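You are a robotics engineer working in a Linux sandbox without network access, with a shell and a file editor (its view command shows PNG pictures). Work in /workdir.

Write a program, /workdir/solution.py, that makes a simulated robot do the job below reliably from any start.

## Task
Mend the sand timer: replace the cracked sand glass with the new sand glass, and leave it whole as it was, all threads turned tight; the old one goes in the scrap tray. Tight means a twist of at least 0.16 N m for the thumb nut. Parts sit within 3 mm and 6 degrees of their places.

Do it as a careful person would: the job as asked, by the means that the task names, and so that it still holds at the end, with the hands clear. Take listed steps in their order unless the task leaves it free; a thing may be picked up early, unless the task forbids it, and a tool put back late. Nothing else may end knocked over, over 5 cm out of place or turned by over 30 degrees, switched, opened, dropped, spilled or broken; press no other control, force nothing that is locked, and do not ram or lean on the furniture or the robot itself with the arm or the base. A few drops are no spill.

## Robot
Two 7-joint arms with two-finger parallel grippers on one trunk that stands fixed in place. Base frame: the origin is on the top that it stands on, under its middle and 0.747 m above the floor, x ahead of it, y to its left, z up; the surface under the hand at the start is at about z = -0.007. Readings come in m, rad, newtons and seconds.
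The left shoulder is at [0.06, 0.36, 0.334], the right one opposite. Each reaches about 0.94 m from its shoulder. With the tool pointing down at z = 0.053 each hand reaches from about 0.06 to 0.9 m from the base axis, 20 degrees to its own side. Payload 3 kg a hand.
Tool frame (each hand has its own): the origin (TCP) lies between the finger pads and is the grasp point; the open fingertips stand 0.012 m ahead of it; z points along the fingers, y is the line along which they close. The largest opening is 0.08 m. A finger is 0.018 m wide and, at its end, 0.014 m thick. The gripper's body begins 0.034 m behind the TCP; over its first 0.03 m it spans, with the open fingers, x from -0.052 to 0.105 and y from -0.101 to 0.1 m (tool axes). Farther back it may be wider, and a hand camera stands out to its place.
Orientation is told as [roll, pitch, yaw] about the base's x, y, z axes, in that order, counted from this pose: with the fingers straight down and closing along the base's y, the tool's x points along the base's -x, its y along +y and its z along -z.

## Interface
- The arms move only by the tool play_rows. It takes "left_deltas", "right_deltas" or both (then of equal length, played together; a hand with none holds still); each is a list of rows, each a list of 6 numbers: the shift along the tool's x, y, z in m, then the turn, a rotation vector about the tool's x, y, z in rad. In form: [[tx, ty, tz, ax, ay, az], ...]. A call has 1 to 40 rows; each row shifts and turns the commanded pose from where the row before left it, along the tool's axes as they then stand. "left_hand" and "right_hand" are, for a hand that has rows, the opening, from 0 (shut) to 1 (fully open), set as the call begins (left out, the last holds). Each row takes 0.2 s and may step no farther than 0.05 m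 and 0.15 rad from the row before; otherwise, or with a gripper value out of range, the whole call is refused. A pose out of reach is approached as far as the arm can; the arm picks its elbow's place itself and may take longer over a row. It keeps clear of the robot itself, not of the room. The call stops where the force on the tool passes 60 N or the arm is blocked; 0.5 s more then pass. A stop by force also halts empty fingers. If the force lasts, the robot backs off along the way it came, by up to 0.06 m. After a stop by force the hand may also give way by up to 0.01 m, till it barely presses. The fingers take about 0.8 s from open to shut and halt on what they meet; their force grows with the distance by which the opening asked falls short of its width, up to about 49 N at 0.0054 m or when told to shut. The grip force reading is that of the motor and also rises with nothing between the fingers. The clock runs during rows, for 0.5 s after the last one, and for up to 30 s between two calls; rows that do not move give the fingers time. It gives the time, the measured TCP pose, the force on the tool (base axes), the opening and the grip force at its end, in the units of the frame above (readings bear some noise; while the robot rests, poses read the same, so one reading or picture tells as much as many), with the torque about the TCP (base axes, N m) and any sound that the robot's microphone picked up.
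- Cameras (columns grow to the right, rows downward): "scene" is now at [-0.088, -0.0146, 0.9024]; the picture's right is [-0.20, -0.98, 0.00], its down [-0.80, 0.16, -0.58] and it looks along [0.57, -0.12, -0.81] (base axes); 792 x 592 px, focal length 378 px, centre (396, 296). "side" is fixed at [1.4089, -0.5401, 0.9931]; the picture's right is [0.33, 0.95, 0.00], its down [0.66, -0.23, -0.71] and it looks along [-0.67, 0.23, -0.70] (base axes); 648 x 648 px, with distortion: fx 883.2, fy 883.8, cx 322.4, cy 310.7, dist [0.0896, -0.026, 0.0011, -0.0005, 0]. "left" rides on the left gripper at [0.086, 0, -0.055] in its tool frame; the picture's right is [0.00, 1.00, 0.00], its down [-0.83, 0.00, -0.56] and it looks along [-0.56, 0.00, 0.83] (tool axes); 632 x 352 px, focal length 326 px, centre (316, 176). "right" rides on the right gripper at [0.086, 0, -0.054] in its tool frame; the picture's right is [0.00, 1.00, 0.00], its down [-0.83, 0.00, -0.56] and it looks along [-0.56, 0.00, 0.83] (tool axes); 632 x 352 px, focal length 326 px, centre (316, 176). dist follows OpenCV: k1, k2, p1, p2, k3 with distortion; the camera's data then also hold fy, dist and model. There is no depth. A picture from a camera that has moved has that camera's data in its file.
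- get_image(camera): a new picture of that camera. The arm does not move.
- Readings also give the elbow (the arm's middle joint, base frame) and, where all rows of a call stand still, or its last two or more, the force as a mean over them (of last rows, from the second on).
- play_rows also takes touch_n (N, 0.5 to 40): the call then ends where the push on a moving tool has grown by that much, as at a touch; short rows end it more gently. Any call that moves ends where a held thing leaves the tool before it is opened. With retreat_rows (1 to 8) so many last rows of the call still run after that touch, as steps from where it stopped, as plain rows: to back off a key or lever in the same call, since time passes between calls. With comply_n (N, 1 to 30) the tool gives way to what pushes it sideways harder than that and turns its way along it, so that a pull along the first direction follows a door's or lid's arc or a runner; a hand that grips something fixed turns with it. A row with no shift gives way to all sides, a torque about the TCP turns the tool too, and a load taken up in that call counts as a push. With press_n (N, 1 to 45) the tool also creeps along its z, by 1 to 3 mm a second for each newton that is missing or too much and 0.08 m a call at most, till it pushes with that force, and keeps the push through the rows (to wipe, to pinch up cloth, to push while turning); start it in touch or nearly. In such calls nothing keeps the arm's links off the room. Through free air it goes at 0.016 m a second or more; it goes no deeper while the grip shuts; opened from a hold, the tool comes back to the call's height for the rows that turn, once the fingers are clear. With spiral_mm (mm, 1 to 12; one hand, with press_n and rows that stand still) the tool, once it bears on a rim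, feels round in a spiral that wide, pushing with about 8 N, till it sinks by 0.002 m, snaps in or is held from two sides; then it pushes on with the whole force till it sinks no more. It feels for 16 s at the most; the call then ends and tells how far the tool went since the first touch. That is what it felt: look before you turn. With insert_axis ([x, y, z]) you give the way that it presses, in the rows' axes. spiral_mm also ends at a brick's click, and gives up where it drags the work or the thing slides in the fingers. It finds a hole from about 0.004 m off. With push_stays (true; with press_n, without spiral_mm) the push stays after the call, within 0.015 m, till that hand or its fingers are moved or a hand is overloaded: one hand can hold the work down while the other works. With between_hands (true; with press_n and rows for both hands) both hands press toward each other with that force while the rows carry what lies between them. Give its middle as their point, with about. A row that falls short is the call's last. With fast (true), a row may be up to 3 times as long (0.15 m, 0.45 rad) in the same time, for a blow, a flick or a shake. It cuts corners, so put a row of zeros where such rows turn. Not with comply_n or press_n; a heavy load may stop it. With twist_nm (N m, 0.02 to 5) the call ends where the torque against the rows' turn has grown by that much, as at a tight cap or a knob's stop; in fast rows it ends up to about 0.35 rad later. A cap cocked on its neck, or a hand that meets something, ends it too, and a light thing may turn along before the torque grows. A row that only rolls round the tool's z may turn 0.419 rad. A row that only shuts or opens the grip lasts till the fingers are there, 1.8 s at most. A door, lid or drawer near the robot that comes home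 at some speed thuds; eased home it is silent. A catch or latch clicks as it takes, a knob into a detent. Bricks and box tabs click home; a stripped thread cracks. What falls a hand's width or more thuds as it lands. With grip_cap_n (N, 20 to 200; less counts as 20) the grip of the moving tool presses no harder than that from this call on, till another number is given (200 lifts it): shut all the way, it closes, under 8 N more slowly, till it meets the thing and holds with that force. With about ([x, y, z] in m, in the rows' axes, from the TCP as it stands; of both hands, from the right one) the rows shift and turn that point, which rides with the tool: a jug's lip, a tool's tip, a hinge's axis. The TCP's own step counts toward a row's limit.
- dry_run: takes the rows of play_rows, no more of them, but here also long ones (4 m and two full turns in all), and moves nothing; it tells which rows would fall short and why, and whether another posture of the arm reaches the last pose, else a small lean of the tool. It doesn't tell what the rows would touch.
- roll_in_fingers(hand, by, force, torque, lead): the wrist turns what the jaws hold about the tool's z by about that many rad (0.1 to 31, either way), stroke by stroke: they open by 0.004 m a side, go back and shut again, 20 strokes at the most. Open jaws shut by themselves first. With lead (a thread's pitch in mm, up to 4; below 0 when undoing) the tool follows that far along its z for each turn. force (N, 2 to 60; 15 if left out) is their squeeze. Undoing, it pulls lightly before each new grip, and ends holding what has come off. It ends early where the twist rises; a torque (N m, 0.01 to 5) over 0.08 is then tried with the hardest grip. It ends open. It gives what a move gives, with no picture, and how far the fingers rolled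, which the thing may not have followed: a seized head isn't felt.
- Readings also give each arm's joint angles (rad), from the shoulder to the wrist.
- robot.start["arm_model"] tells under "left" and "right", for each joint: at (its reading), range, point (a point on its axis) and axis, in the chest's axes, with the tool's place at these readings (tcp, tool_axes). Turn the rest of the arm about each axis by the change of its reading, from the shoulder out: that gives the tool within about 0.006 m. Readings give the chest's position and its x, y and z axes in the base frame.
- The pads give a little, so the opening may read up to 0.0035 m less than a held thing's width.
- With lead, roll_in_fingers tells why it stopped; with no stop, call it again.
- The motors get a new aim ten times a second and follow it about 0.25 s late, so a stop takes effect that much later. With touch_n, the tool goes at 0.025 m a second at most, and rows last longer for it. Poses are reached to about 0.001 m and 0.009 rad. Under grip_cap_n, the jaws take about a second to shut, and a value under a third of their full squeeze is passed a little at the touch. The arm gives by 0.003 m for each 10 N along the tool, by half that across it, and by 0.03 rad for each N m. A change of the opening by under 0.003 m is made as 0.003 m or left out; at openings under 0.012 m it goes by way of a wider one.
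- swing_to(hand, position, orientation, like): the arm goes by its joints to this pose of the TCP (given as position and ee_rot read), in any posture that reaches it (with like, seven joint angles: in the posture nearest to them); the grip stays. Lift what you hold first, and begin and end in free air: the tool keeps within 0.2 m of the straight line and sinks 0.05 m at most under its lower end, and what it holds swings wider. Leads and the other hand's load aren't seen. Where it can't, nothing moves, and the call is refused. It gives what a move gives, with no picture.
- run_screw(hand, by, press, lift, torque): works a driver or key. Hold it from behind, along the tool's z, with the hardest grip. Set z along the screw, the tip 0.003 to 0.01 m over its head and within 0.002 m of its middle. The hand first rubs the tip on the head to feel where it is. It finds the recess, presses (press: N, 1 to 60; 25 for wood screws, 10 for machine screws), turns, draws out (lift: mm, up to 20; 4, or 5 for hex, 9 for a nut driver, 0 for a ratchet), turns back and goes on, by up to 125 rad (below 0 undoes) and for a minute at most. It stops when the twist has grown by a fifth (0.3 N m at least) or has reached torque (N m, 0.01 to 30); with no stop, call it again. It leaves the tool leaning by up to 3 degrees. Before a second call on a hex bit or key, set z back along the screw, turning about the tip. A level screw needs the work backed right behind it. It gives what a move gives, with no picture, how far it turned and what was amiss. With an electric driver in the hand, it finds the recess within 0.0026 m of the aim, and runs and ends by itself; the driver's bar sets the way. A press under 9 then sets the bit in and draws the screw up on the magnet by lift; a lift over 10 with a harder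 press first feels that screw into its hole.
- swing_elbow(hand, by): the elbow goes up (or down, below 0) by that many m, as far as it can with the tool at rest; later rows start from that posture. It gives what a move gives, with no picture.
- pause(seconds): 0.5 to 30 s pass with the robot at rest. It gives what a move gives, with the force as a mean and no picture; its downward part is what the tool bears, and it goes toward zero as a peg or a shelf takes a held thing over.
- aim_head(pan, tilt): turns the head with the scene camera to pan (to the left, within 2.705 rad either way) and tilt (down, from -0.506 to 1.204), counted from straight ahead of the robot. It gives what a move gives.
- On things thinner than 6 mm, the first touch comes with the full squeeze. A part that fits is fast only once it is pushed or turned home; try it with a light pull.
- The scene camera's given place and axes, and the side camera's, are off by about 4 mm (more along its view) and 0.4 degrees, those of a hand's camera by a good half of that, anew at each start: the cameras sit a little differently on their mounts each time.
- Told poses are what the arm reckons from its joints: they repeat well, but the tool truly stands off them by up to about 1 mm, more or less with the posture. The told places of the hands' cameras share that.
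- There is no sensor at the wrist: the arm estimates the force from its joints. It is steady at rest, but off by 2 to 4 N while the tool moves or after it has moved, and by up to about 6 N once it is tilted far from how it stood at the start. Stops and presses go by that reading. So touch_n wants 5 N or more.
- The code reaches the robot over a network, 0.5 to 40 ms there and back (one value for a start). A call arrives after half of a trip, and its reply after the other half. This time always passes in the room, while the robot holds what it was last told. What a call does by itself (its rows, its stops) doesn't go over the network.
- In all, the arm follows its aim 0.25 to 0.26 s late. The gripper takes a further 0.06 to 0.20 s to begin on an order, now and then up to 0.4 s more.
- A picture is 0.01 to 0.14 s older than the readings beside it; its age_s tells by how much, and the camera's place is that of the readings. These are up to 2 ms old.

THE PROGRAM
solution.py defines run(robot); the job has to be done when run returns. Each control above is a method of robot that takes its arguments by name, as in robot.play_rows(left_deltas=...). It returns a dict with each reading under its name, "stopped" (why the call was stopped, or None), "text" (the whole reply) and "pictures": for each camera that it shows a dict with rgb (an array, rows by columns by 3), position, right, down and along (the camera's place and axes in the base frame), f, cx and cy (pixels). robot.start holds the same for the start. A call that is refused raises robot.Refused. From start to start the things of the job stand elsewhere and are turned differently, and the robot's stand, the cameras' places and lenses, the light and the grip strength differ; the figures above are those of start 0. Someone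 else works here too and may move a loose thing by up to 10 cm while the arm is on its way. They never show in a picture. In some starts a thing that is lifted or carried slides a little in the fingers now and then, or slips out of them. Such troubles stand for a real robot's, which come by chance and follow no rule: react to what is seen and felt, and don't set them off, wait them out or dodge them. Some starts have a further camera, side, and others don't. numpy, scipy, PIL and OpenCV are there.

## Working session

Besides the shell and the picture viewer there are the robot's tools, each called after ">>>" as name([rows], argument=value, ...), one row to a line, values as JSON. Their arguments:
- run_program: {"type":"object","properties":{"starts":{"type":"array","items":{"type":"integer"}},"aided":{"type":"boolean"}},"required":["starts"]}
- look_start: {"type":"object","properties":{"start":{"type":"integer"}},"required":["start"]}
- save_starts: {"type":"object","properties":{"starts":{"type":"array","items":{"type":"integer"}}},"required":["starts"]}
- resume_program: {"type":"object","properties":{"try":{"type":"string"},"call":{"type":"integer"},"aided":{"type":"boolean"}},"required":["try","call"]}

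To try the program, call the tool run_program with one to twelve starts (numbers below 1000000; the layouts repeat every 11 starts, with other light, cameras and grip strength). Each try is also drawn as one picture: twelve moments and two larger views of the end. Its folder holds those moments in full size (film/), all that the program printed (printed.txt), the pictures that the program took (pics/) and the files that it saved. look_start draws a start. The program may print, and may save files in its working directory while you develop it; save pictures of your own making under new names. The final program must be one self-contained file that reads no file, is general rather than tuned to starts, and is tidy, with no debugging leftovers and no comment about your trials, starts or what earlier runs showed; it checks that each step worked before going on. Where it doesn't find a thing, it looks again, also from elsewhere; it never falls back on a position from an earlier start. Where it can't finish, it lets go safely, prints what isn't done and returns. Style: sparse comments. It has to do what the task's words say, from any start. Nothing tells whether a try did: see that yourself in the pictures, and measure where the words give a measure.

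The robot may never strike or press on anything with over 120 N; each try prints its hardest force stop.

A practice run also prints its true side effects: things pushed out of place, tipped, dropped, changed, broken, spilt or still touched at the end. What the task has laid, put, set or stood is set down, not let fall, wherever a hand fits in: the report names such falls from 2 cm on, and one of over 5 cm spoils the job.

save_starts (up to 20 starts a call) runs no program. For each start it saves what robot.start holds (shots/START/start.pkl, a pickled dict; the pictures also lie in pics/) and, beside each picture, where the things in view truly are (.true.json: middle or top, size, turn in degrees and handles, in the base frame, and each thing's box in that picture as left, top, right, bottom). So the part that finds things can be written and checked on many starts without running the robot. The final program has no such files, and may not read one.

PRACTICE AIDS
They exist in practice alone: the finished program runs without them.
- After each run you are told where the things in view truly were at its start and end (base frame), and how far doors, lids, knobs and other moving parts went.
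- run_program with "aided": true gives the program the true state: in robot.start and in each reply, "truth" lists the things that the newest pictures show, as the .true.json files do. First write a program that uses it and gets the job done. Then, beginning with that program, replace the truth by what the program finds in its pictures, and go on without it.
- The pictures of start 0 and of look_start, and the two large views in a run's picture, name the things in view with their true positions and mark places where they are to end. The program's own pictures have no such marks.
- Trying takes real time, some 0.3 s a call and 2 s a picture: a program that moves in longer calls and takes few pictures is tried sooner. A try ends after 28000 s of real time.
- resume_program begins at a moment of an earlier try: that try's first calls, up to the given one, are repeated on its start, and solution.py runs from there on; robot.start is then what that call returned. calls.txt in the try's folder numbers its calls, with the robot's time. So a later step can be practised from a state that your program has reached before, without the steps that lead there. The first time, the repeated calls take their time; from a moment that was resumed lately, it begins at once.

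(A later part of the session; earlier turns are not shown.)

```bash
cd /workdir && cat src/f_job.py
```

```text
# ---------------------------------------------------------------- the job

PITCH, THREAD, STROKE, TIGHT = 0.001, 0.0061, 2 * Arm.TWIST, 0.16
ANY_HEADING = np.arange(24) * TURN / 24
LEANING = Rotation.from_rotvec([0, -0.95, 0]).as_matrix()


class Job:
    def __init__(self, robot):
        self.robot, self.readings = robot, dict(robot.start)
        self.arms = [Arm(robot, self.readings, side) for side in ("left", "right")]
        self.frame = Thing("timer", FRAME, 0.058, 0.183, 0.36, TURN / 3)
        self.tray = Thing("scrap tray", TRAY, 0.1, 0.03, 0.5, math.pi)
        self.nuts = [Thing(f"thumb nut {k + 1}", NUT, 0.012, NUT_H, 0.45, 0, 0.0165, 0.023, 0.003) for k in range(3)]
        self.plate = Thing("top plate", PLATE, 0.058, PLATE_H, 0.45, TURN / 3, 0.0237, 0.0258, 0.008)
        self.cup = Thing("cup", CUP, 0.025, CUP_H, 0.45, 0, 0.014, 0.0484, 0.0043)
        self.old = Thing("cracked glass", GLASS, 0.024, GLASS_H, 0.28, 0, 0.118, 0.03, 0.007)
        self.new = Thing("new glass", GLASS + SAND, 0.024, GLASS_H, 0.35, 0, 0.118, 0.03, 0.007)
        for nut, post in zip(self.nuts, POSTS):
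            nut.belongs(post + UP * NUT_Z, (0, 90, 180), [NUT_Z])
        self.plate.belongs(UP * PLATE_Z, (0, 17, 160, 180), [PLATE_Z, STUD_Z])
        self.cup.belongs(UP * CUP_Z, (0, 25, 90), [CUP_Z, SEAT_Z])
        for glass in (self.old, self.new):
            glass.belongs(UP * SEAT_Z, (0, 70, 90), [SEAT_Z])
        self.things = [self.frame, self.tray, self.plate, self.cup, self.old, self.new] + self.nuts
        self.fitted = {part: 0.0 for part in [self.old, self.cup, self.plate] + self.nuts}
        self.twists = {}
        self.bench = self.arm = self.home = None

    # -------- what stands where

    def where(self, thing):
        if thing in self.fitted:
            return self.frame.pose @ upright(thing.seat + UP * self.fitted[thing])
        return thing.pose

    def model(self, thing, rough=False):
        """The solids by which a thing is known; the timer's loose-fitting parts only serve for a rough search."""
        if thing is not self.frame:
            return thing.solids
        solids = list(FRAME)
        for part, rise in self.fitted.items():
            if part in self.nuts:
                solids += moved(NUT, part.seat + UP * rise)
            elif part is self.plate and rough:
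                solids += moved(DISC, part.seat)
            elif part in (self.plate, self.cup):
                solids += blind(moved(part.solids, part.seat))
        return solids

    def obstacles(self, but=None):
        left_out = [but, *self.fitted] + [arm.load for arm in self.arms]
        return [t.pose.apply(t.hull) for t in self.things if t.pose is not None and t not in left_out]

    def clearance(self, pose, but=None, arm=None, pad=0.015):
        return self.bench.clearance((arm or self.arm).underside(pose), self.obstacles(but), pad)

    def raised(self, pose, arm=None):
        """A pose lifted clear of whatever stands under the arm."""
        rise = np.clip(0.01 - self.clearance(pose, arm=arm), 0, max(self.bench.z + 0.45 - pose.p[2], 0))
        return Pose(pose.p + UP * rise, pose.R)

    def head_view(self, pan=None):
        if pan is not None:
            self.readings.update(self.robot.aim_head(pan=pan, tilt=0.95))
        return View(self.robot.get_image(camera="scene")["pictures"]["scene"])

    def survey(self):
        for arm in self.arms:
            self.retire(arm)
        whole = self.model(self.frame, True)
        middle = np.array([0.5, 0.0, 0.0])
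        for pan in (None, 0.0, -0.5, 0.5):
            view = self.head_view(pan)
            score, pose = search(view, whole, middle, 0.6, yaws(TURN / 3, 0.5), keep=6)[0]
            if score > self.frame.sure:
                self.frame.pose, self.bench = pose, Bench(view, pose.p)
                self.tray.pose, self.new.pose = (self.spot_from_afar(view, thing) for thing in (self.tray, self.new))
                if self.tray.pose and self.new.pose:
                    self.bench.map_out([self.frame, self.tray], [self.new])
                    return
        raise Trouble("the timer, the tray and the new glass aren't all to be seen")

    def spot_from_afar(self, view, thing):
        found = search(view, self.model(thing, True), np.array([0.5, 0, self.bench.z]), 0.6, thing.turns, keep=10)
        found = [(score, pose) for score, pose in found if score > 0.9 * thing.sure]
        if thing is self.tray:
            rim = TRAY[0].profile
            found = [(score + 0.5 * self.bench.shows(self.bench.top, pose.apply(rim * [1.4, 1.3, 0.5])).mean()
                      - 0.5 * self.bench.shows(self.bench.top, pose.apply(rim * [0.6, 0.6, 0.5])).mean(), pose)
                     for score, pose in found]
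        if thing is not self.frame:
            found = [(score, pose) for score, pose in found if np.linalg.norm(pose.p - self.frame.pose.p) > 0.05]
        return max(found, key=lambda item: item[0])[1] if found else None

    def look(self):
        view = self.arm.look()
        if self.arm.load:
            for s in self.arm.load.solids:
                view.cover((view.hand @ self.arm.held).apply(
                    s.at + np.concatenate([ring(r + 0.002, z) for r, z in s.profile])))
        return view

    def recognise(self, view, thing, radius=0.008):
        """Move a thing to where a picture shows it, if that is within radius of its last place."""
        pose, solids = thing.pose, self.model(thing, radius > 0.02)
        if radius > 0.02:
            rises = (-0.008, 0.0, 0.008) if radius > 0.1 else (0.0,)
            pose = search(view, solids, pose.p, radius, thing.turns, rises, 6)[0][1]
        score, pose = search(view, solids, pose.p, 0.008, [pose.R @ R for R in yaws(thing.period, 0.05)], keep=3)[0]
        if score < thing.sure:
            return False
        yaw = thing.pose.yaw + wrap(pose.yaw - thing.pose.yaw, thing.period or TURN)
        pose = upright(np.r_[pose.p[:2], thing.pose.p[2]], yaw)
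        thing.pose = refine([view], solids, pose, [0.003, 0.003, 0, 0, 0, 0.05 * bool(thing.period)])[0]
        return True

    def overlooking(self, p, twist, height=0.34):
        """High over a place, leaning so that the camera looks nearly straight down; the elbow stays in front."""
        arm = self.arm
        outward = 0.07 * math.cos(twist - arm.sign * math.pi / 4)
        reach = np.clip(arm.reach(p) + outward, 0.32 + 0.48 * height, 0.73) - outward
        return arm.twisted(arm.around(reach, arm.bearing(p), self.bench.z + height), twist).nudged([0, 0, 0, 0, 0.35, 0])

    def seek(self, thing):
        """Look for a thing from high up and from several sides, then with the head."""
        for twist in np.array([0.8, 2.3, -0.8]) * self.arm.sign:
            self.travel(self.overlooking(thing.pose.p, twist))
            if self.recognise(self.look(), thing, 0.14):
                return
        self.retire(self.arm)
        pose = self.spot_from_afar(self.head_view(), thing)
        if pose is None:
            raise Trouble(f"the {thing.name} isn't to be seen")
        thing.pose = upright(np.r_[pose.p[:2], thing.pose.p[2]], pose.yaw)

    def sight(self, thing, station):
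        """Go to station(), a pose near the thing, until the thing is seen from there where it is thought to be."""
        for _ in range(5):
            self.travel(station())
            view, before = self.look(), thing.pose
            if not self.recognise(view, thing):
                if not self.recognise(view, thing, 0.04):
                    self.seek(thing)
            elif np.linalg.norm(thing.pose.p - before.p) < 0.006:
                return view
        raise Trouble(f"the {thing.name} can't be made out")

    def pinpoint(self, thing, station):
        """Come to station() by way of a view at right angles, since a camera is sure only across its view."""
        arm, solids = self.arm, self.model(thing)
        for _ in range(3):
            first = self.sight(thing, lambda: self.raised(station().nudged([0, 0, 0, 0, 0, arm.aside(station())])))
            self.travel(station())
            views, pose = [first, self.look()], thing.pose
            if thing is not self.frame:
                shifts = np.outer(np.arange(-14, 15) * 0.001, unit(first.camera.p - pose.apply(UP * thing.height / 2)))
                pose = Pose(pose.p + shifts[views[1].scan(solids, pose, shifts, 2.5).argmax()], pose.R)
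            pose = refine(views, solids, pose, [0.003, 0.003, 0.001, 0, 0, 0.05 * bool(thing.period)])[0]
            if min(view.score(solids, pose) for view in views) > 0.8 * thing.sure:
                level = abs(pose.p[2] - thing.pose.p[2]) < 0.002
                thing.pose = Pose(np.r_[pose.p[:2], thing.pose.p[2]], pose.R) if level else pose
                return views
            self.seek(thing)
        raise Trouble(f"the {thing.name} can't be made out")

    # -------- getting about

    @staticmethod
    def outside(arm, pose):
        """The same wrist pose with the arm stretched out over the work, where it is free to lean and straighten."""
        above = arm.twisted(arm.around(0.62, arm.bearing(pose.p), 0.33), arm.twist(pose))
        return Pose(above.p, above.R @ turn_z(-pose.yaw) @ pose.R)

    def retire(self, arm):
        goal = arm.twisted(arm.around(0.52, 0.5 * arm.sign, 0.42), arm.sign * math.pi / 4)
        if np.linalg.norm(arm.aim.p - goal.p) < 0.01:
            return
        if arm.aim.tilt > 0.5:
            self.travel(self.outside(arm, arm.aim), arm)
        if self.arm:
            self.travel(goal, arm)
        else:
            arm.move(goal, 0.045, 0.02)

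    def travel(self, goal, arm=None):
        """Go to a pose, no higher than it takes to clear everything on the way."""
        arm = arm or self.arm
        start = arm.aim
        if np.linalg.norm((goal.p - start.p)[:2]) > 0.015 or abs(arm.twist(goal) - arm.twist(start)) > 0.1:
            way = np.array([self.raised(pose, arm).p for pose in arm.path(start, goal, 30)])
            spans = np.linalg.norm(way[:, None, :2] - way[:, :2], axis=2)
            heights = (way[:, 2] - 0.8 * np.maximum(spans - 0.03, 0)).max(1)
            arm.rise_to(heights[0])
            arm.square_elbow()
            arm.glide(Pose(np.r_[goal.p[:2], heights[-1]], goal.R), 0.035, heights)
            arm.square_elbow()
        arm.move(goal, 0.03, 0.002)

    def roomiest(self, p, headings, but=None):
        """The hand's pose at p, out of several headings, with the most room and the least twist."""
        poses = [upright(p, heading) for heading in headings]
        poses = [pose for pose in poses if abs(self.arm.twist(pose)) <= Arm.TWIST + 0.05]
        return max(poses, key=lambda pose: min(self.clearance(pose, but), 0.02)
                   - 0.002 * abs(self.arm.twist(pose) - self.arm.sign * 0.4))

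    def use(self, *things):
        """Work with the arm that reaches these things best."""
        def strain(arm):
            reaches = np.array([arm.reach(self.where(thing).p) for thing in things])
            return np.abs(reaches - 0.5).max() + (reaches.max() > 0.77) - 0.12 * (arm is self.arm)

        best, idle = sorted(self.arms, key=strain)
        self.retire(idle)
        self.switch_to(best)

    def switch_to(self, arm):
        if arm is not self.arm:
            for each in self.arms:
                self.retire(each)
            self.arm = arm
        if not arm.calibrated:
            self.calibrate()

    def calibrate(self):
        """Find how the hand's camera really sits, from three sides of the timer and a touch on it."""
        arm, frame = self.arm, self.frame
        solids = self.model(frame)
        for _ in range(3):
            self.seek(frame)
            self.travel(arm.twisted(frame.pose.apply(UP * 0.245), TURN / 3))
            views = [self.look()]
            for _ in range(2):
                arm.roll(-TURN / 3)
                views.append(self.look())
            turns = [frame.pose.R @ turn_z(a) for a in (-0.06, 0, 0.06)]
            found = [search(v, solids, frame.pose.p, 0.018, turns, np.arange(-5, 6) * 0.003)[0] for v in views]
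            if min(score for score, _ in found) > frame.sure:
                break
        else:
            raise Trouble("the timer can't be made out")
        terms = np.concatenate([np.c_[np.eye(3), -v.camera.R] for v in views] + [np.c_[np.zeros((3, 3)), np.eye(3) / 10]])
        x = np.linalg.lstsq(terms, np.concatenate([pose.p for _, pose in found] + [np.zeros(3)]), rcond=None)[0]
        arm.mount = upright(x[3:])
        for view in views:
            view.camera = view.camera @ arm.mount
        pose, rest = refine(views, solids, Pose(x[:3], found[0][1].R), [0.003] * 3 + [0, 0, 0.05], [0.002] * 3 + [0.005] * 3)
        table = frame.pose.p[2] if any(a.calibrated for a in self.arms) else self.feel_table(pose)
        arm.mount = arm.mount @ rest @ upright(UP @ views[0].camera.R * (table - pose.p[2]))
        frame.pose = upright(np.r_[pose.p[:2], table], pose.yaw)
        arm.calibrated = True

    def feel_table(self, timer):
        arm, knob = self.arm, PLATE_Z + PLATE_H + Arm.TIP
        arm.jaws(0.0)
        arm.move(Pose(timer.apply(UP * (knob + 0.014)), arm.pose.R), 0.02, 0.002)
        if arm.lower(upright(timer.apply(UP * (knob - 0.016)))) < 0.001:
            raise Trouble("the timer's knob isn't felt where it is seen")
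        table = arm.pose.p[2] - knob
        arm.rise_to(table + knob + 0.04)
        self.bench.z = self.tray.pose.p[2] = table
        self.new.pose.p[2] = table + 0.008
        return table

    # -------- taking and setting down

    def headings(self, part):
        """Parts in the timer are held between two posts; so is the plate, which shows two of its holes then."""
        if part in self.fitted or part is self.plate:
            return self.where(part).yaw + np.arange(3) * TURN / 3
        return ANY_HEADING

    def grasp(self, part):
        arm = self.arm
        arm.jaws(0.0)
        if abs(arm.read("opening") - part.width + 0.001) > 0.004:
            arm.jaws(part.opening)
            return False
        part.pose = self.where(part)
        held = arm.pose.inverse() @ part.pose
        arm.load, arm.held = part, upright(held.p * [1, 0, 1], held.yaw)
        return True

    def take(self, part):
        arm = self.arm
        if part in self.nuts and part in self.fitted:
            return self.unscrew(part)
        landmark = self.frame if part in self.fitted else part

        def station():
            p = self.where(part).apply(UP * part.grip)
            return self.roomiest(p, self.headings(part), landmark).nudged([0, 0, 0.06, 0, 0, 0])

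        arm.jaws(max(part.opening, 0.035))
        self.pinpoint(landmark, station)
        hand = upright(self.where(part).apply(UP * part.grip), arm.aim.yaw)
        arm.move(hand.nudged([0, 0, 0.02, 0, 0, 0]), 0.02, 0.0007)
        if arm.lower(hand) > 0.002 or not self.grasp(part):
            raise Trouble(f"the {part.name} can't be gripped")
        self.fitted.pop(part, None)
        arm.shift(UP * 0.024, 8)
        arm.shift(UP * 0.02, 2)

    def gauge(self):
        """Measure how the load sits in the fingers; it may have slid down in them."""
        arm, part = self.arm, self.arm.load
        view = arm.look()
        view.camera = view.hand.inverse() @ view.camera
        shifts = np.array([(x, 0, z) for x in np.arange(-12, 13) for z in np.arange(-28, 9)]) * 5e-4
        scores = view.scan(part.solids, arm.held, shifts, 2.0) - np.abs(shifts) @ [25, 0, 6]
        pose = Pose(arm.held.p + shifts[scores.argmax()], arm.held.R)
        pose = refine([view], part.solids, pose, [3e-4, 2e-4, 0.002, 0.01, 0.01, 0.05 * bool(part.period)])[0]
        if view.score(part.solids, pose) > part.sure:
            arm.held = pose

    def set_down(self, goal, leeway):
        """Lower the load onto a pose and let go; if it is held up on the way, lift it again and say so."""
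        arm = self.arm
        hand = goal @ arm.held.inverse()
        top = max(arm.pose.p[2], hand.p[2] + leeway + 0.004)
        arm.move(Pose(np.r_[hand.p[:2], top], hand.R), 0.02, 0.001)
        arm.move(hand.nudged([0, 0, leeway + 0.004, 0, 0, 0]), 0.015, 0.0004)
        if arm.lower(hand.nudged([0, 0, -0.004, 0, 0, 0])) > 0.0065:
            self.gauge()
        if (arm.pose @ arm.held).p[2] - goal.p[2] > 0.003:
            arm.rise_to(top, 0.01)
            return False
        self.let_go()
        return True

    def offset(self, view, part, pose, rises=(0.0,)):
        """How far from a pose a part between the open fingers is seen, in the hand's axes."""
        play = (part.opening - part.width) / 2 + 0.0015
        shifts = np.array([(x, y, z) for x in np.arange(-5, 6) * 5e-4 for y in np.arange(-play, play, 5e-4) for z in rises])
        return shifts[view.scan(part.solids, pose, shifts @ view.hand.R.T, 2.0).argmax()]

    def let_go(self):
        """Open the fingers and draw them off. A part may cling to a pad: a dip wipes it off, a new grip centres it."""
        arm, part, lift = self.arm, self.arm.load, 0.012
        part.pose, away = arm.pose @ arm.held, arm.aim.R[:, 2]
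        for attempt in range(5):
            arm.load = None
            arm.jaws(part.opening)
            arm.shift(-away * 0.001)
            arm.shift(away * (lift + 0.001), 3)
            _, aside, rise = self.offset(arm.look(), part, part.pose, (0.0, lift))
            if not rise and (abs(aside) < 0.0012 or attempt > 0):
                return
            arm.shift(-away * lift, 4)
            arm.jaws(part.width - 0.001)
            arm.load = part
        raise Trouble(f"the {part.name} clings to the fingers")

    def free_place(self, part, hulls):
        """The best bare place for a part, and the hand's heading there."""
        arm, bench = self.arm, self.bench
        places = bench.cells[::2, ::2].reshape(-1, 3) * FLAT + UP * bench.z
        gap = np.min([apart(places, hull) for hull in hulls], axis=0) - part.radius
        room = bench.room[::2, ::2].ravel() - part.radius
        reach = np.linalg.norm(places[:, :2] - arm.shoulder, axis=1)
        distance = np.linalg.norm(places - self.frame.pose.p, axis=1)
        cost = (distance + 3 * np.maximum(np.abs(reach - 0.53) - 0.15, 0) + 4 * np.maximum(0.06 - room, 0)
                + 3 * np.maximum(0.04 - gap, 0) + 4 * np.maximum(0.14 + part.radius / 2 - distance, 0))
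        usable = np.flatnonzero((gap > 0.015) & (room > 0.015) & (reach > 0.29) & (reach < 0.76) & (places[:, 0] > 0.2))
        twists = sorted(np.linspace(-2.2, 2.2, 15), key=lambda twist: abs(twist - 0.4 * arm.sign))
        for _, k, pad in sorted((cost[k] - 12 * pad, k, pad) for k in usable for pad in (0.028, 0.016, 0.008)):
            for twist in twists:
                hand = arm.twisted(places[k] + UP * part.grip, twist)
                if bench.clearance(np.r_[arm.body(hand), arm.fingertips(hand, part.opening + 0.006)], hulls, pad) > 0.01:
                    return places[k], hand.yaw
        raise Trouble(f"there is no room for the {part.name}")

    def put(self, part, place, heading):
        arm = self.arm
        goal = upright(place, heading + arm.held.yaw)
        self.travel((goal @ arm.held.inverse()).nudged([0, 0, 0.045, 0, 0, 0]))
        self.gauge()
        if not self.set_down(goal, 0.004):
            self.bench.room[np.linalg.norm(self.bench.cells - place, axis=2) < part.radius + 0.04] = 0
            raise Trouble(f"the {part.name} can't be set down")
        part.pose = upright(np.r_[part.pose.p[:2], place[2]], part.pose.yaw)
        arm.shift(UP * 0.04, 3)

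    def park(self, part):
        """Set a part aside, leaving room for the larger ones that are still to come and for the glass in the tray."""
        hulls = self.obstacles() + [self.tray.pose.apply(self.old.hull)]
        for later in (self.plate, self.cup):
            if later in self.fitted and self.old in self.fitted and later.radius > part.radius:
                hulls.append(self.free_place(later, hulls)[0] + ring(max(later.radius, 0.043), later.height))
        self.put(part, *self.free_place(part, hulls))

    def scrap(self, part):
        arm, tray = self.arm, self.tray
        self.sight(tray, lambda: self.raised(arm.twisted(tray.pose.apply(UP * 0.18), arm.sign * 0.8) @ upright([-0.04, 0, 0])))
        place = tray.pose.apply(UP * 0.004)
        self.put(part, place, self.roomiest(place + UP * part.grip, ANY_HEADING, tray).yaw)

    def fit(self, part):
        """Set the glass, the cup or the plate in its place in the timer."""
        arm, frame = self.arm, self.frame

        def station():
            p = frame.pose.apply(UP * (frame.height + 0.012 - arm.held.p[2]))
            return self.roomiest(p, frame.pose.yaw + np.arange(3) * TURN / 3, frame)

        for _ in range(4):
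            self.pinpoint(frame, station)
            hand = arm.aim
            self.gauge()
            yaw = hand.yaw + arm.held.yaw
            if part.period:
                yaw += wrap(frame.pose.yaw - yaw, part.period)
            leeway = 0.021 if part is self.plate else 0.01
            if self.set_down(upright(frame.pose.apply(part.seat), yaw), leeway):
                self.fitted[part] = 0.0
                arm.rise_to(frame.pose.p[2] + 0.23)
                return
        raise Trouble(f"the {part.name} doesn't go into its place")
```

```bash
cd /workdir && cat src/g_nuts.py src/h_fallen.py src/i_main.py
```

```text
    # -------- the nuts

    def at_nut(self, nut, twist, above=0.0):
        return self.arm.twisted(self.where(nut).apply(UP * (nut.grip + above)), twist)

    def inward(self, nut):
        return -unit(self.frame.pose.R @ (nut.seat * FLAT))

    def nut_rise(self, nut, views):
        """How high a nut stands over its seat in two crossed views."""
        pose, shifts = self.where(nut), np.outer(np.arange(-16, 17) * 2.5e-4, UP)
        pose = Pose(pose.p + shifts[sum(view.scan(NUT, pose, shifts, 2.0) for view in views).argmax()], pose.R)
        pose = refine(views, NUT, pose, [5e-4, 5e-4, 0.002, 0, 0, 0])[0]
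        if max(view.score(NUT, pose) for view in views) < 0.7 * nut.sure:
            raise Trouble(f"{nut.name} isn't seen on its stud")
        return self.frame.pose.local(pose.p)[2] - NUT_Z

    def reach_nut(self, nut, twist):
        arm = self.arm
        arm.jaws(nut.opening)
        views = self.pinpoint(self.frame, lambda: self.at_nut(nut, twist, 0.045))
        rise = self.nut_rise(nut, views)
        if abs(rise - self.fitted[nut]) > 0.0008:
            self.fitted[nut] = max(rise, 0.0)
        arm.move(self.at_nut(nut, twist, 0.02), 0.015, 0.001)
        if arm.lower(self.at_nut(nut, twist)) > 0.002:
            raise Trouble(f"the fingers don't go round {nut.name}")

    def follow(self, part, views):
        """Find the timer again round the part that is between the fingers; returns how far it has swung."""
        before, axis = self.frame.pose, part.seat * FLAT
        rough, fine = (moved(self.model(self.frame, flag), -axis) for flag in (True, False))
        pivot = np.r_[self.arm.pose.p[:2], before.p[2]]
        for span in (0.7, math.pi):
            turns = [turn_z(before.yaw + a) for a in np.arange(-span, span, 0.05)]
            poses = [refine(views, rough, pose, [0.002, 0.002, 0.001, 0, 0, 0.05])[0]
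                     for view in views for _, pose in search(view, rough, pivot, 0.003, turns, keep=3)[:1]]
            score, pose = max(((np.mean([v.score(rough, pose) for v in views]), pose) for pose in poses), key=lambda x: x[0])
            if score > self.frame.sure:
                pose = refine(views, fine, Pose(np.r_[pose.p[:2], pivot[2]], pose.R), [0.001, 0.001, 0, 0, 0, 0.02])[0]
                self.frame.pose = pose @ upright(-axis)
                return wrap(pose.yaw - before.yaw)
        raise Trouble("the timer is lost from sight")

    def pinch(self, nut):
        if abs(self.arm.jaws(0.0) - nut.width) > 0.004:
            raise Trouble(f"{nut.name} can't be gripped")

    def grip_nut(self, nut):
        """A light push down and toward the middle keeps all three feet on the table, so the timer doesn't swing."""
        arm = self.arm
        arm.move(upright(self.at_nut(nut, 0).p, arm.aim.yaw), 0.005)
        self.pinch(nut)
        arm.shift(0.0008 * self.inward(nut) - 0.0016 * UP)

    def turn_nut(self, nut, angle, **options):
        stopped = self.arm.roll(angle, UP * angle / TURN * PITCH, **options)
        if stopped:
            raise Trouble(f"{nut.name} doesn't turn: {stopped}")
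        self.fitted[nut] = float(np.clip(self.fitted[nut] + angle / TURN * PITCH, 0, THREAD))

    def free_nut(self, nut):
        """Open the fingers till the nut stands midway between them; returns that picture."""
        arm = self.arm
        for _ in range(4):
            arm.jaws(nut.opening)
            view = self.look()
            if abs(self.offset(view, nut, upright(np.r_[arm.pose.p[:2], self.where(nut).p[2]]))[1]) < 0.0019:
                return view
            arm.jaws(nut.width - 0.001)
        raise Trouble(f"{nut.name} clings to the fingers")

    def regrip(self, nut, twist):
        """Let a nut go and wind the wrist back; returns the timer's swing and the nut's height as they are seen."""
        arm = self.arm
        arm.shift((arm.pose.p - arm.aim.p) * FLAT)
        views = [self.free_nut(nut)]
        arm.wind(twist, UP * (self.at_nut(nut, 0).p[2] - arm.pose.p[2]))
        views.append(self.look())
        return self.follow(nut, views), self.nut_rise(nut, views)

    def unscrew(self, nut):
        """Run a nut up its stud and lift it off. Strokes are short until the timer is seen not to swing along."""
        self.reach_nut(nut, -Arm.TWIST)
        if self.fitted[nut] > THREAD - 0.0008 and self.lift_nut(nut):
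            return
        left, angle, swung = THREAD - self.fitted[nut] + 0.5 * PITCH, TURN / 12, 0.0
        for _ in range(24):
            self.grip_nut(nut)
            self.turn_nut(nut, angle)
            swing, rise = self.regrip(nut, -Arm.TWIST)
            left = max(left - (angle - swing) / TURN * PITCH, THREAD - rise - 0.0008)
            if left < 0 and self.lift_nut(nut):
                return
            angle, swung = (STROKE, swung) if abs(swing) < 0.15 else (TURN / 12, swung + abs(swing))
            if swung > 0.9:
                break
        raise Trouble(f"{nut.name} doesn't come off")

    def lift_nut(self, nut):
        """Lift a nut a little, and on if the timer is felt and seen to stay behind."""
        arm, plate = self.arm, self.where(self.plate)
        arm.move(upright(self.at_nut(nut, 0).p, arm.aim.yaw), 0.005, 0.0007)
        if not self.grasp(nut):
            return False
        rise, idle, height = self.fitted.pop(nut), arm.read("ft_force")[2], arm.aim.p[2]

        def plate_seen():
            view = self.look()
            return max(view.score(DISC, pose) for pose in (plate, refine([view], DISC, plate, [0.001, 0.001, 0, 0, 0, 0])[0]))

        before = plate_seen()
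        for _ in range(2):
            arm.shift(UP * 0.006, 3)
            if idle - arm.read("ft_force")[2] > 6:
                break
        else:
            if plate_seen() > 0.6 * before:
                arm.shift(UP * 0.022, 4)
                return True
        arm.shift(UP * (height - 0.002 - arm.aim.p[2]), 5)
        self.fitted[nut], arm.load = rise, None
        self.regrip(nut, -Arm.TWIST)
        return False

    def start_nut(self, nut):
        """Set the held nut on its stud and give it its first turn."""
        arm, frame = self.arm, self.frame
        self.pinpoint(frame, lambda: arm.twisted(frame.pose.apply(nut.seat + UP * (0.035 + nut.grip)), Arm.TWIST))
        self.gauge()
        hand = upright(frame.pose.apply(nut.seat + UP * THREAD), arm.aim.yaw + arm.held.yaw) @ arm.held.inverse()
        arm.move(hand.nudged([0, 0, 0.007, 0, 0, 0]), 0.01, 0.0005)
        if arm.lower(hand.nudged([0, 0, -0.003, 0, 0, 0])) > 0.0055:
            raise Trouble(f"{nut.name} doesn't go onto its stud")
        arm.shift(0.0006 * self.inward(nut) - 0.0008 * UP)
        self.fitted[nut], arm.load = THREAD, None
        self.turn_nut(nut, -STROKE, about=arm.held.p)
        self.regrip(nut, Arm.TWIST)

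    def screw_on(self, nut):
        """Run a nut down its stud to just short of its seat."""
        if nut in self.fitted:
            self.reach_nut(nut, Arm.TWIST)
        else:
            self.carry(nut, self.start_nut, self.frame)
        for count in range(14):
            flats = min(math.floor(12 * self.fitted[nut] / PITCH - 1.5), 9)
            if flats <= 0:
                return self.arm.shift(UP * 0.045, 3)
            self.grip_nut(nut)
            self.turn_nut(nut, -flats * TURN / 12)
            swing, rise = self.regrip(nut, Arm.TWIST)
            self.fitted[nut] -= swing / TURN * PITCH
            self.fitted[nut] = float(np.clip(self.fitted[nut], rise - 0.0007, rise + 0.0007))
            if swing < -0.3 and rise < PITCH:
                self.fitted[nut] = 0.0
            if count > 2 and rise > THREAD - PITCH:
                break
        self.arm.shift(UP * 0.045, 3)
        self.unscrew(nut)
        raise Trouble(f"{nut.name} doesn't run down its thread")

    # -------- with both hands

    def turn_timer(self, yaw):
        """Lift the timer a little by its knob and set it down turned, and nearer to where it first stood."""
        arm, frame, plate = self.arm, self.frame, self.plate

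        def missing():
            return wrap(yaw - frame.pose.yaw)

        def station():
            poses = [self.where(plate) @ upright(UP * (plate.grip + 0.048), k * TURN / 6) for k in range(6)]
            poses = [pose for pose in poses if abs(arm.twist(pose)) < Arm.TWIST]
            return min(poses, key=lambda pose: abs(arm.twist(pose) + missing() / 2))

        for _ in range(4):
            if abs(missing()) < 0.06:
                return
            arm.jaws(plate.width + 0.006)
            self.pinpoint(frame, station)
            hand = upright(self.where(plate).apply(UP * (plate.grip + 0.001)), arm.aim.yaw)
            arm.move(hand.nudged([0, 0, 0.02, 0, 0, 0]), 0.015, 0.0007)
            if arm.lower(hand) > 0.002 or abs(arm.jaws(0.0) - plate.width) > 0.004:
                raise Trouble("the timer's knob can't be gripped")
            angle, by = missing(), (self.home.p - frame.pose.p) * FLAT
            by *= np.linalg.norm(by) < 0.04
            arm.shift(UP * 0.01, 4)
            arm.roll(angle, by, rate=0.12)
            arm.lower(hand)
            frame.pose = upright(frame.pose.p + by, yaw)
            arm.jaws(plate.width + 0.006)
            self.follow(plate, [self.look()])
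            arm.shift(UP * 0.045, 3)
        raise Trouble("the timer can't be turned")

    def beside(self, timer, nut, heading, back=0.0):
        """The helping hand's pose with its fingers on both sides of a nut; it leans away from the working hand."""
        return (upright(timer.apply(nut.seat + UP * self.fitted[nut]), heading)
                @ Pose(np.array([-0.004 - back, 0, 0.019 + back / 3]), LEANING))

    def stance(self, nut):
        """Which arm steadies the timer for a nut, at which other nut, and how the timer has to stand for that."""
        options = []
        for helper, worker in (self.arms, self.arms[::-1]):
            other = self.nuts[(self.nuts.index(nut) - helper.sign) % 3]
            slant = math.atan2(*(nut.seat - other.seat)[1::-1])
            for angle in (0.95, 0.7, 1.2, 0.45):
                heading = helper.bearing(self.frame.pose.p) - helper.sign * angle
                timer = upright(self.frame.pose.p, heading - slant)
                room = min(self.clearance(self.beside(timer, other, heading, back), self.frame, helper, 0.035)
                           for back in (0, 0.03, 0.06, 0.13))
                cost = (100 * max(0.015 - room, 0) + 10 * max(worker.reach(timer.p) - 0.65, 0)
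                        + abs(angle - 0.95) + 0.1 * (worker is not self.arm))
                options.append((cost, worker, helper, other, slant, timer))
        return min(options, key=lambda option: option[0])[1:]

    def steadied(self, nut, work, sense):
        """The timer is too light to bear a twist, so the other hand steadies it at the next nut and feels the twist there."""
        worker, helper, other, slant, timer = self.stance(nut)
        frame = self.frame
        self.switch_to(worker)
        self.turn_timer(timer.yaw)
        self.reach_nut(nut, worker.twist(upright(self.where(nut).p, frame.pose.yaw + slant + (6 - sense) * TURN / 12)))
        heading = frame.pose.yaw + slant
        ready = self.beside(frame.pose, other, heading, 0.13)
        helper.jaws(0.04)
        if helper.aim.tilt < 0.5:
            self.travel(self.outside(helper, ready), helper)
        self.travel(ready, helper)
        try:
            helper.move(self.beside(frame.pose, other, heading, 0.025), 0.02, 0.001)
            helper.move(self.beside(frame.pose, other, heading), 0.005, 0.001)
            idle, lever = np.array(helper.read("ft_force")), sense * np.cross(frame.pose.R @ (nut.seat - other.seat), UP)
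            helper.jaws(other.width + 0.003)
            work(nut, lambda: float((helper.read("ft_force") - idle) @ lever))
        finally:
            helper.jaws(0.04)
            helper.move(ready, 0.02)
        worker.shift(UP * 0.045, 3)

    def loosen(self, nut, felt):
        """Undo a nut till felt(), the twist on it, is gone."""
        arm = self.arm
        start = arm.twist(arm.aim)
        for stroke in range(8):
            self.pinch(nut)
            self.turn_nut(nut, TURN / 6, rate=0.07)
            twist = felt()
            arm.jaws(nut.opening)
            if stroke and twist < TIGHT:
                return
            arm.wind(start)
        raise Trouble(f"{nut.name} doesn't come loose")

    def tighten(self, nut, felt):
        """Turn a nut in short strokes till felt(), the twist on it, is well over what counts as tight."""
        arm = self.arm
        start, wanted = arm.twist(arm.aim), 2 * TIGHT
        for _ in range(20):
            self.pinch(nut)
            twist = 0.0
            while twist < 2 * TIGHT and start - arm.twist(arm.aim) < TURN / 6 - 0.01:
                self.turn_nut(nut, -TURN / (36 if twist < 0.3 * TIGHT else 72))
                twist = max(twist, felt())
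            arm.jaws(nut.opening)
            if twist >= wanted:
                self.twists[nut], self.fitted[nut] = twist, 0.0
                return
            if twist > TIGHT:
                wanted = max(0.85 * wanted, 1.2 * TIGHT)
            arm.wind(start)
        raise Trouble(f"{nut.name} doesn't get tight")

    # -------- parts that have fallen

    def look_round(self, p):
        """Pictures of a place from four sides."""
        arm, views = self.arm, []
        arm.jaws(Arm.SPAN)
        for twist in np.array([2.2, 0.8, -0.8, -2.2]) * math.copysign(1, arm.twist(arm.aim)):
            self.travel(self.raised(self.overlooking(arm.twisted(p, twist).apply(np.array([-0.07, 0, 0])), twist, 0.26)))
            views.append(self.look())
        return views

    def others(self, part):
        """Points on everything else that is known to stand on the table."""
        things = [t for t in self.things if t is not part and self.where(t) is not None]
        return np.concatenate([self.where(t).apply(t.skin) for t in things])

    def hunt(self, part, views, centre):
        """The likeliest pose of a loose part on the table or the timer, whichever way up, and its score."""
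        middle, timer = UP * part.height / 2, self.frame.pose.p
        solids, taken = moved(DISC if part is self.plate else part.solids, -middle), cKDTree(self.others(part))
        places = [(centre * FLAT + UP * self.bench.z, 0.2)] + [(timer + UP * z, 0.06) for z in part.ledges]
        skin, compass = part.skin - middle, yaws(TURN, 0.2 if part.height > 0.1 else 0.53)

        def pulled(pose):
            for spread in (0.008, 0.004):
                pose = refine(views, solids, pose, [0.004, 0.004, spread, 0.2, 0.2, 0])[0]
            return pose

        def score(pose):
            scores = np.array([view.score(solids, pose) for view in views])
            if part in self.nuts:
                brass = [view.yellowness(pose.p + ring(0.005)) - view.yellowness(pose.p + ring(0.02)) for view in views]
                scores += np.clip(brass, 0, 0.3) - 0.1
            return np.sort(scores) @ [0, 0.2, 0.4, 0.4] - 3 * max((taken.query(pose.apply(skin))[0] < 0.004).mean() - 0.5, 0)

        def evidence(pose):
            return sum((view.hits(solids, pose) - 0.25).sum() for view in views)

        found = []
        for level, radius in places:
            for tilt in part.rests:
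                lean = turn_y(math.radians(tilt))
                rest = level - UP * (skin @ lean[2]).min()
                turns, rises = ([R @ lean for R in compass], [0.003]) if tilt % 180 else ([lean], [0, 0.004, 0.008])
                poses = sweep(views, solids, rest, radius, turns, rises, views[0].camera.p[2] - rest[2], 0.4 if tilt else 0.18)[0]
                found += [pulled(pose) for _, pose in poses[:5]]
        best = max(found, key=score)
        top = score(best)
        near = [pose for pose in found if np.linalg.norm(pose.p - best.p) < 0.02]
        if part in self.nuts:
            near += [pulled(Pose(best.p, R @ turn_y(math.pi / 2))) for R in compass]
        for _ in range(2):
            best = max(near, key=evidence)
            near += [pulled(best @ Pose(UP * k * part.height / 5 * (part.height < 0.1), turn_y(math.pi))) for k in (-1, 0, 1)]
        best = max(near, key=evidence)
        self.found = [(score(p), p) for p in found]; self.near = [(evidence(p), p) for p in near]
        return top, best @ upright(-middle)

    # -------- all of it

    def back_off(self):
        arm = self.arm
        arm.ease()
        if not arm.load and arm.read("gripper_force") > 5:
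            arm.jaws(arm.read("opening") + 0.007)
        arm.shift(UP * np.clip(self.bench.z + 0.33 - arm.pose.p[2], 0, 0.045), 6)

    def persist(self, step, *args):
        """Do a step; after a mishap, get clear and go at it again."""
        trouble = None
        for _ in range(7):
            try:
                if trouble:
                    self.back_off()
                return step(*args)
            except Dropped:
                trouble = Trouble(f"the {self.arm.load.name} slipped out of the fingers")
                self.lose_load()
            except Trouble as mishap:
                trouble = mishap
            print(f"Mishap: {trouble}")
        raise trouble

    def lose_load(self):
        arm, part = self.arm, self.arm.load
        part.pose, part.fallen, arm.load = arm.pose @ arm.held, True, None

    def carry(self, part, put, to):
        if self.arm.load is not part:
            if part.fallen:
                self.find_fallen(part)
            self.use(part, to)
            self.take(part)
        put(part)

    def mend(self):
        frame = self.frame
        self.survey()
        self.persist(self.use, frame, self.tray)
        self.home, main = frame.pose, self.arm
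        for nut in self.nuts:
            self.persist(self.steadied, nut, self.loosen, 1)
        self.persist(self.switch_to, main)
        for part in self.nuts + [self.plate, self.cup]:
            self.persist(self.carry, part, self.park, frame)
        self.persist(self.carry, self.old, self.scrap, self.tray)
        for part in (self.new, self.cup, self.plate):
            self.persist(self.carry, part, self.fit, frame)
        for nut in self.nuts:
            self.persist(self.screw_on, nut)
        for nut in self.nuts:
            self.persist(self.steadied, nut, self.tighten, -1)
        self.persist(self.turn_timer, self.home.yaw)
        for arm in self.arms:
            self.retire(arm)


def run(robot):
    Job(robot).mend()
```

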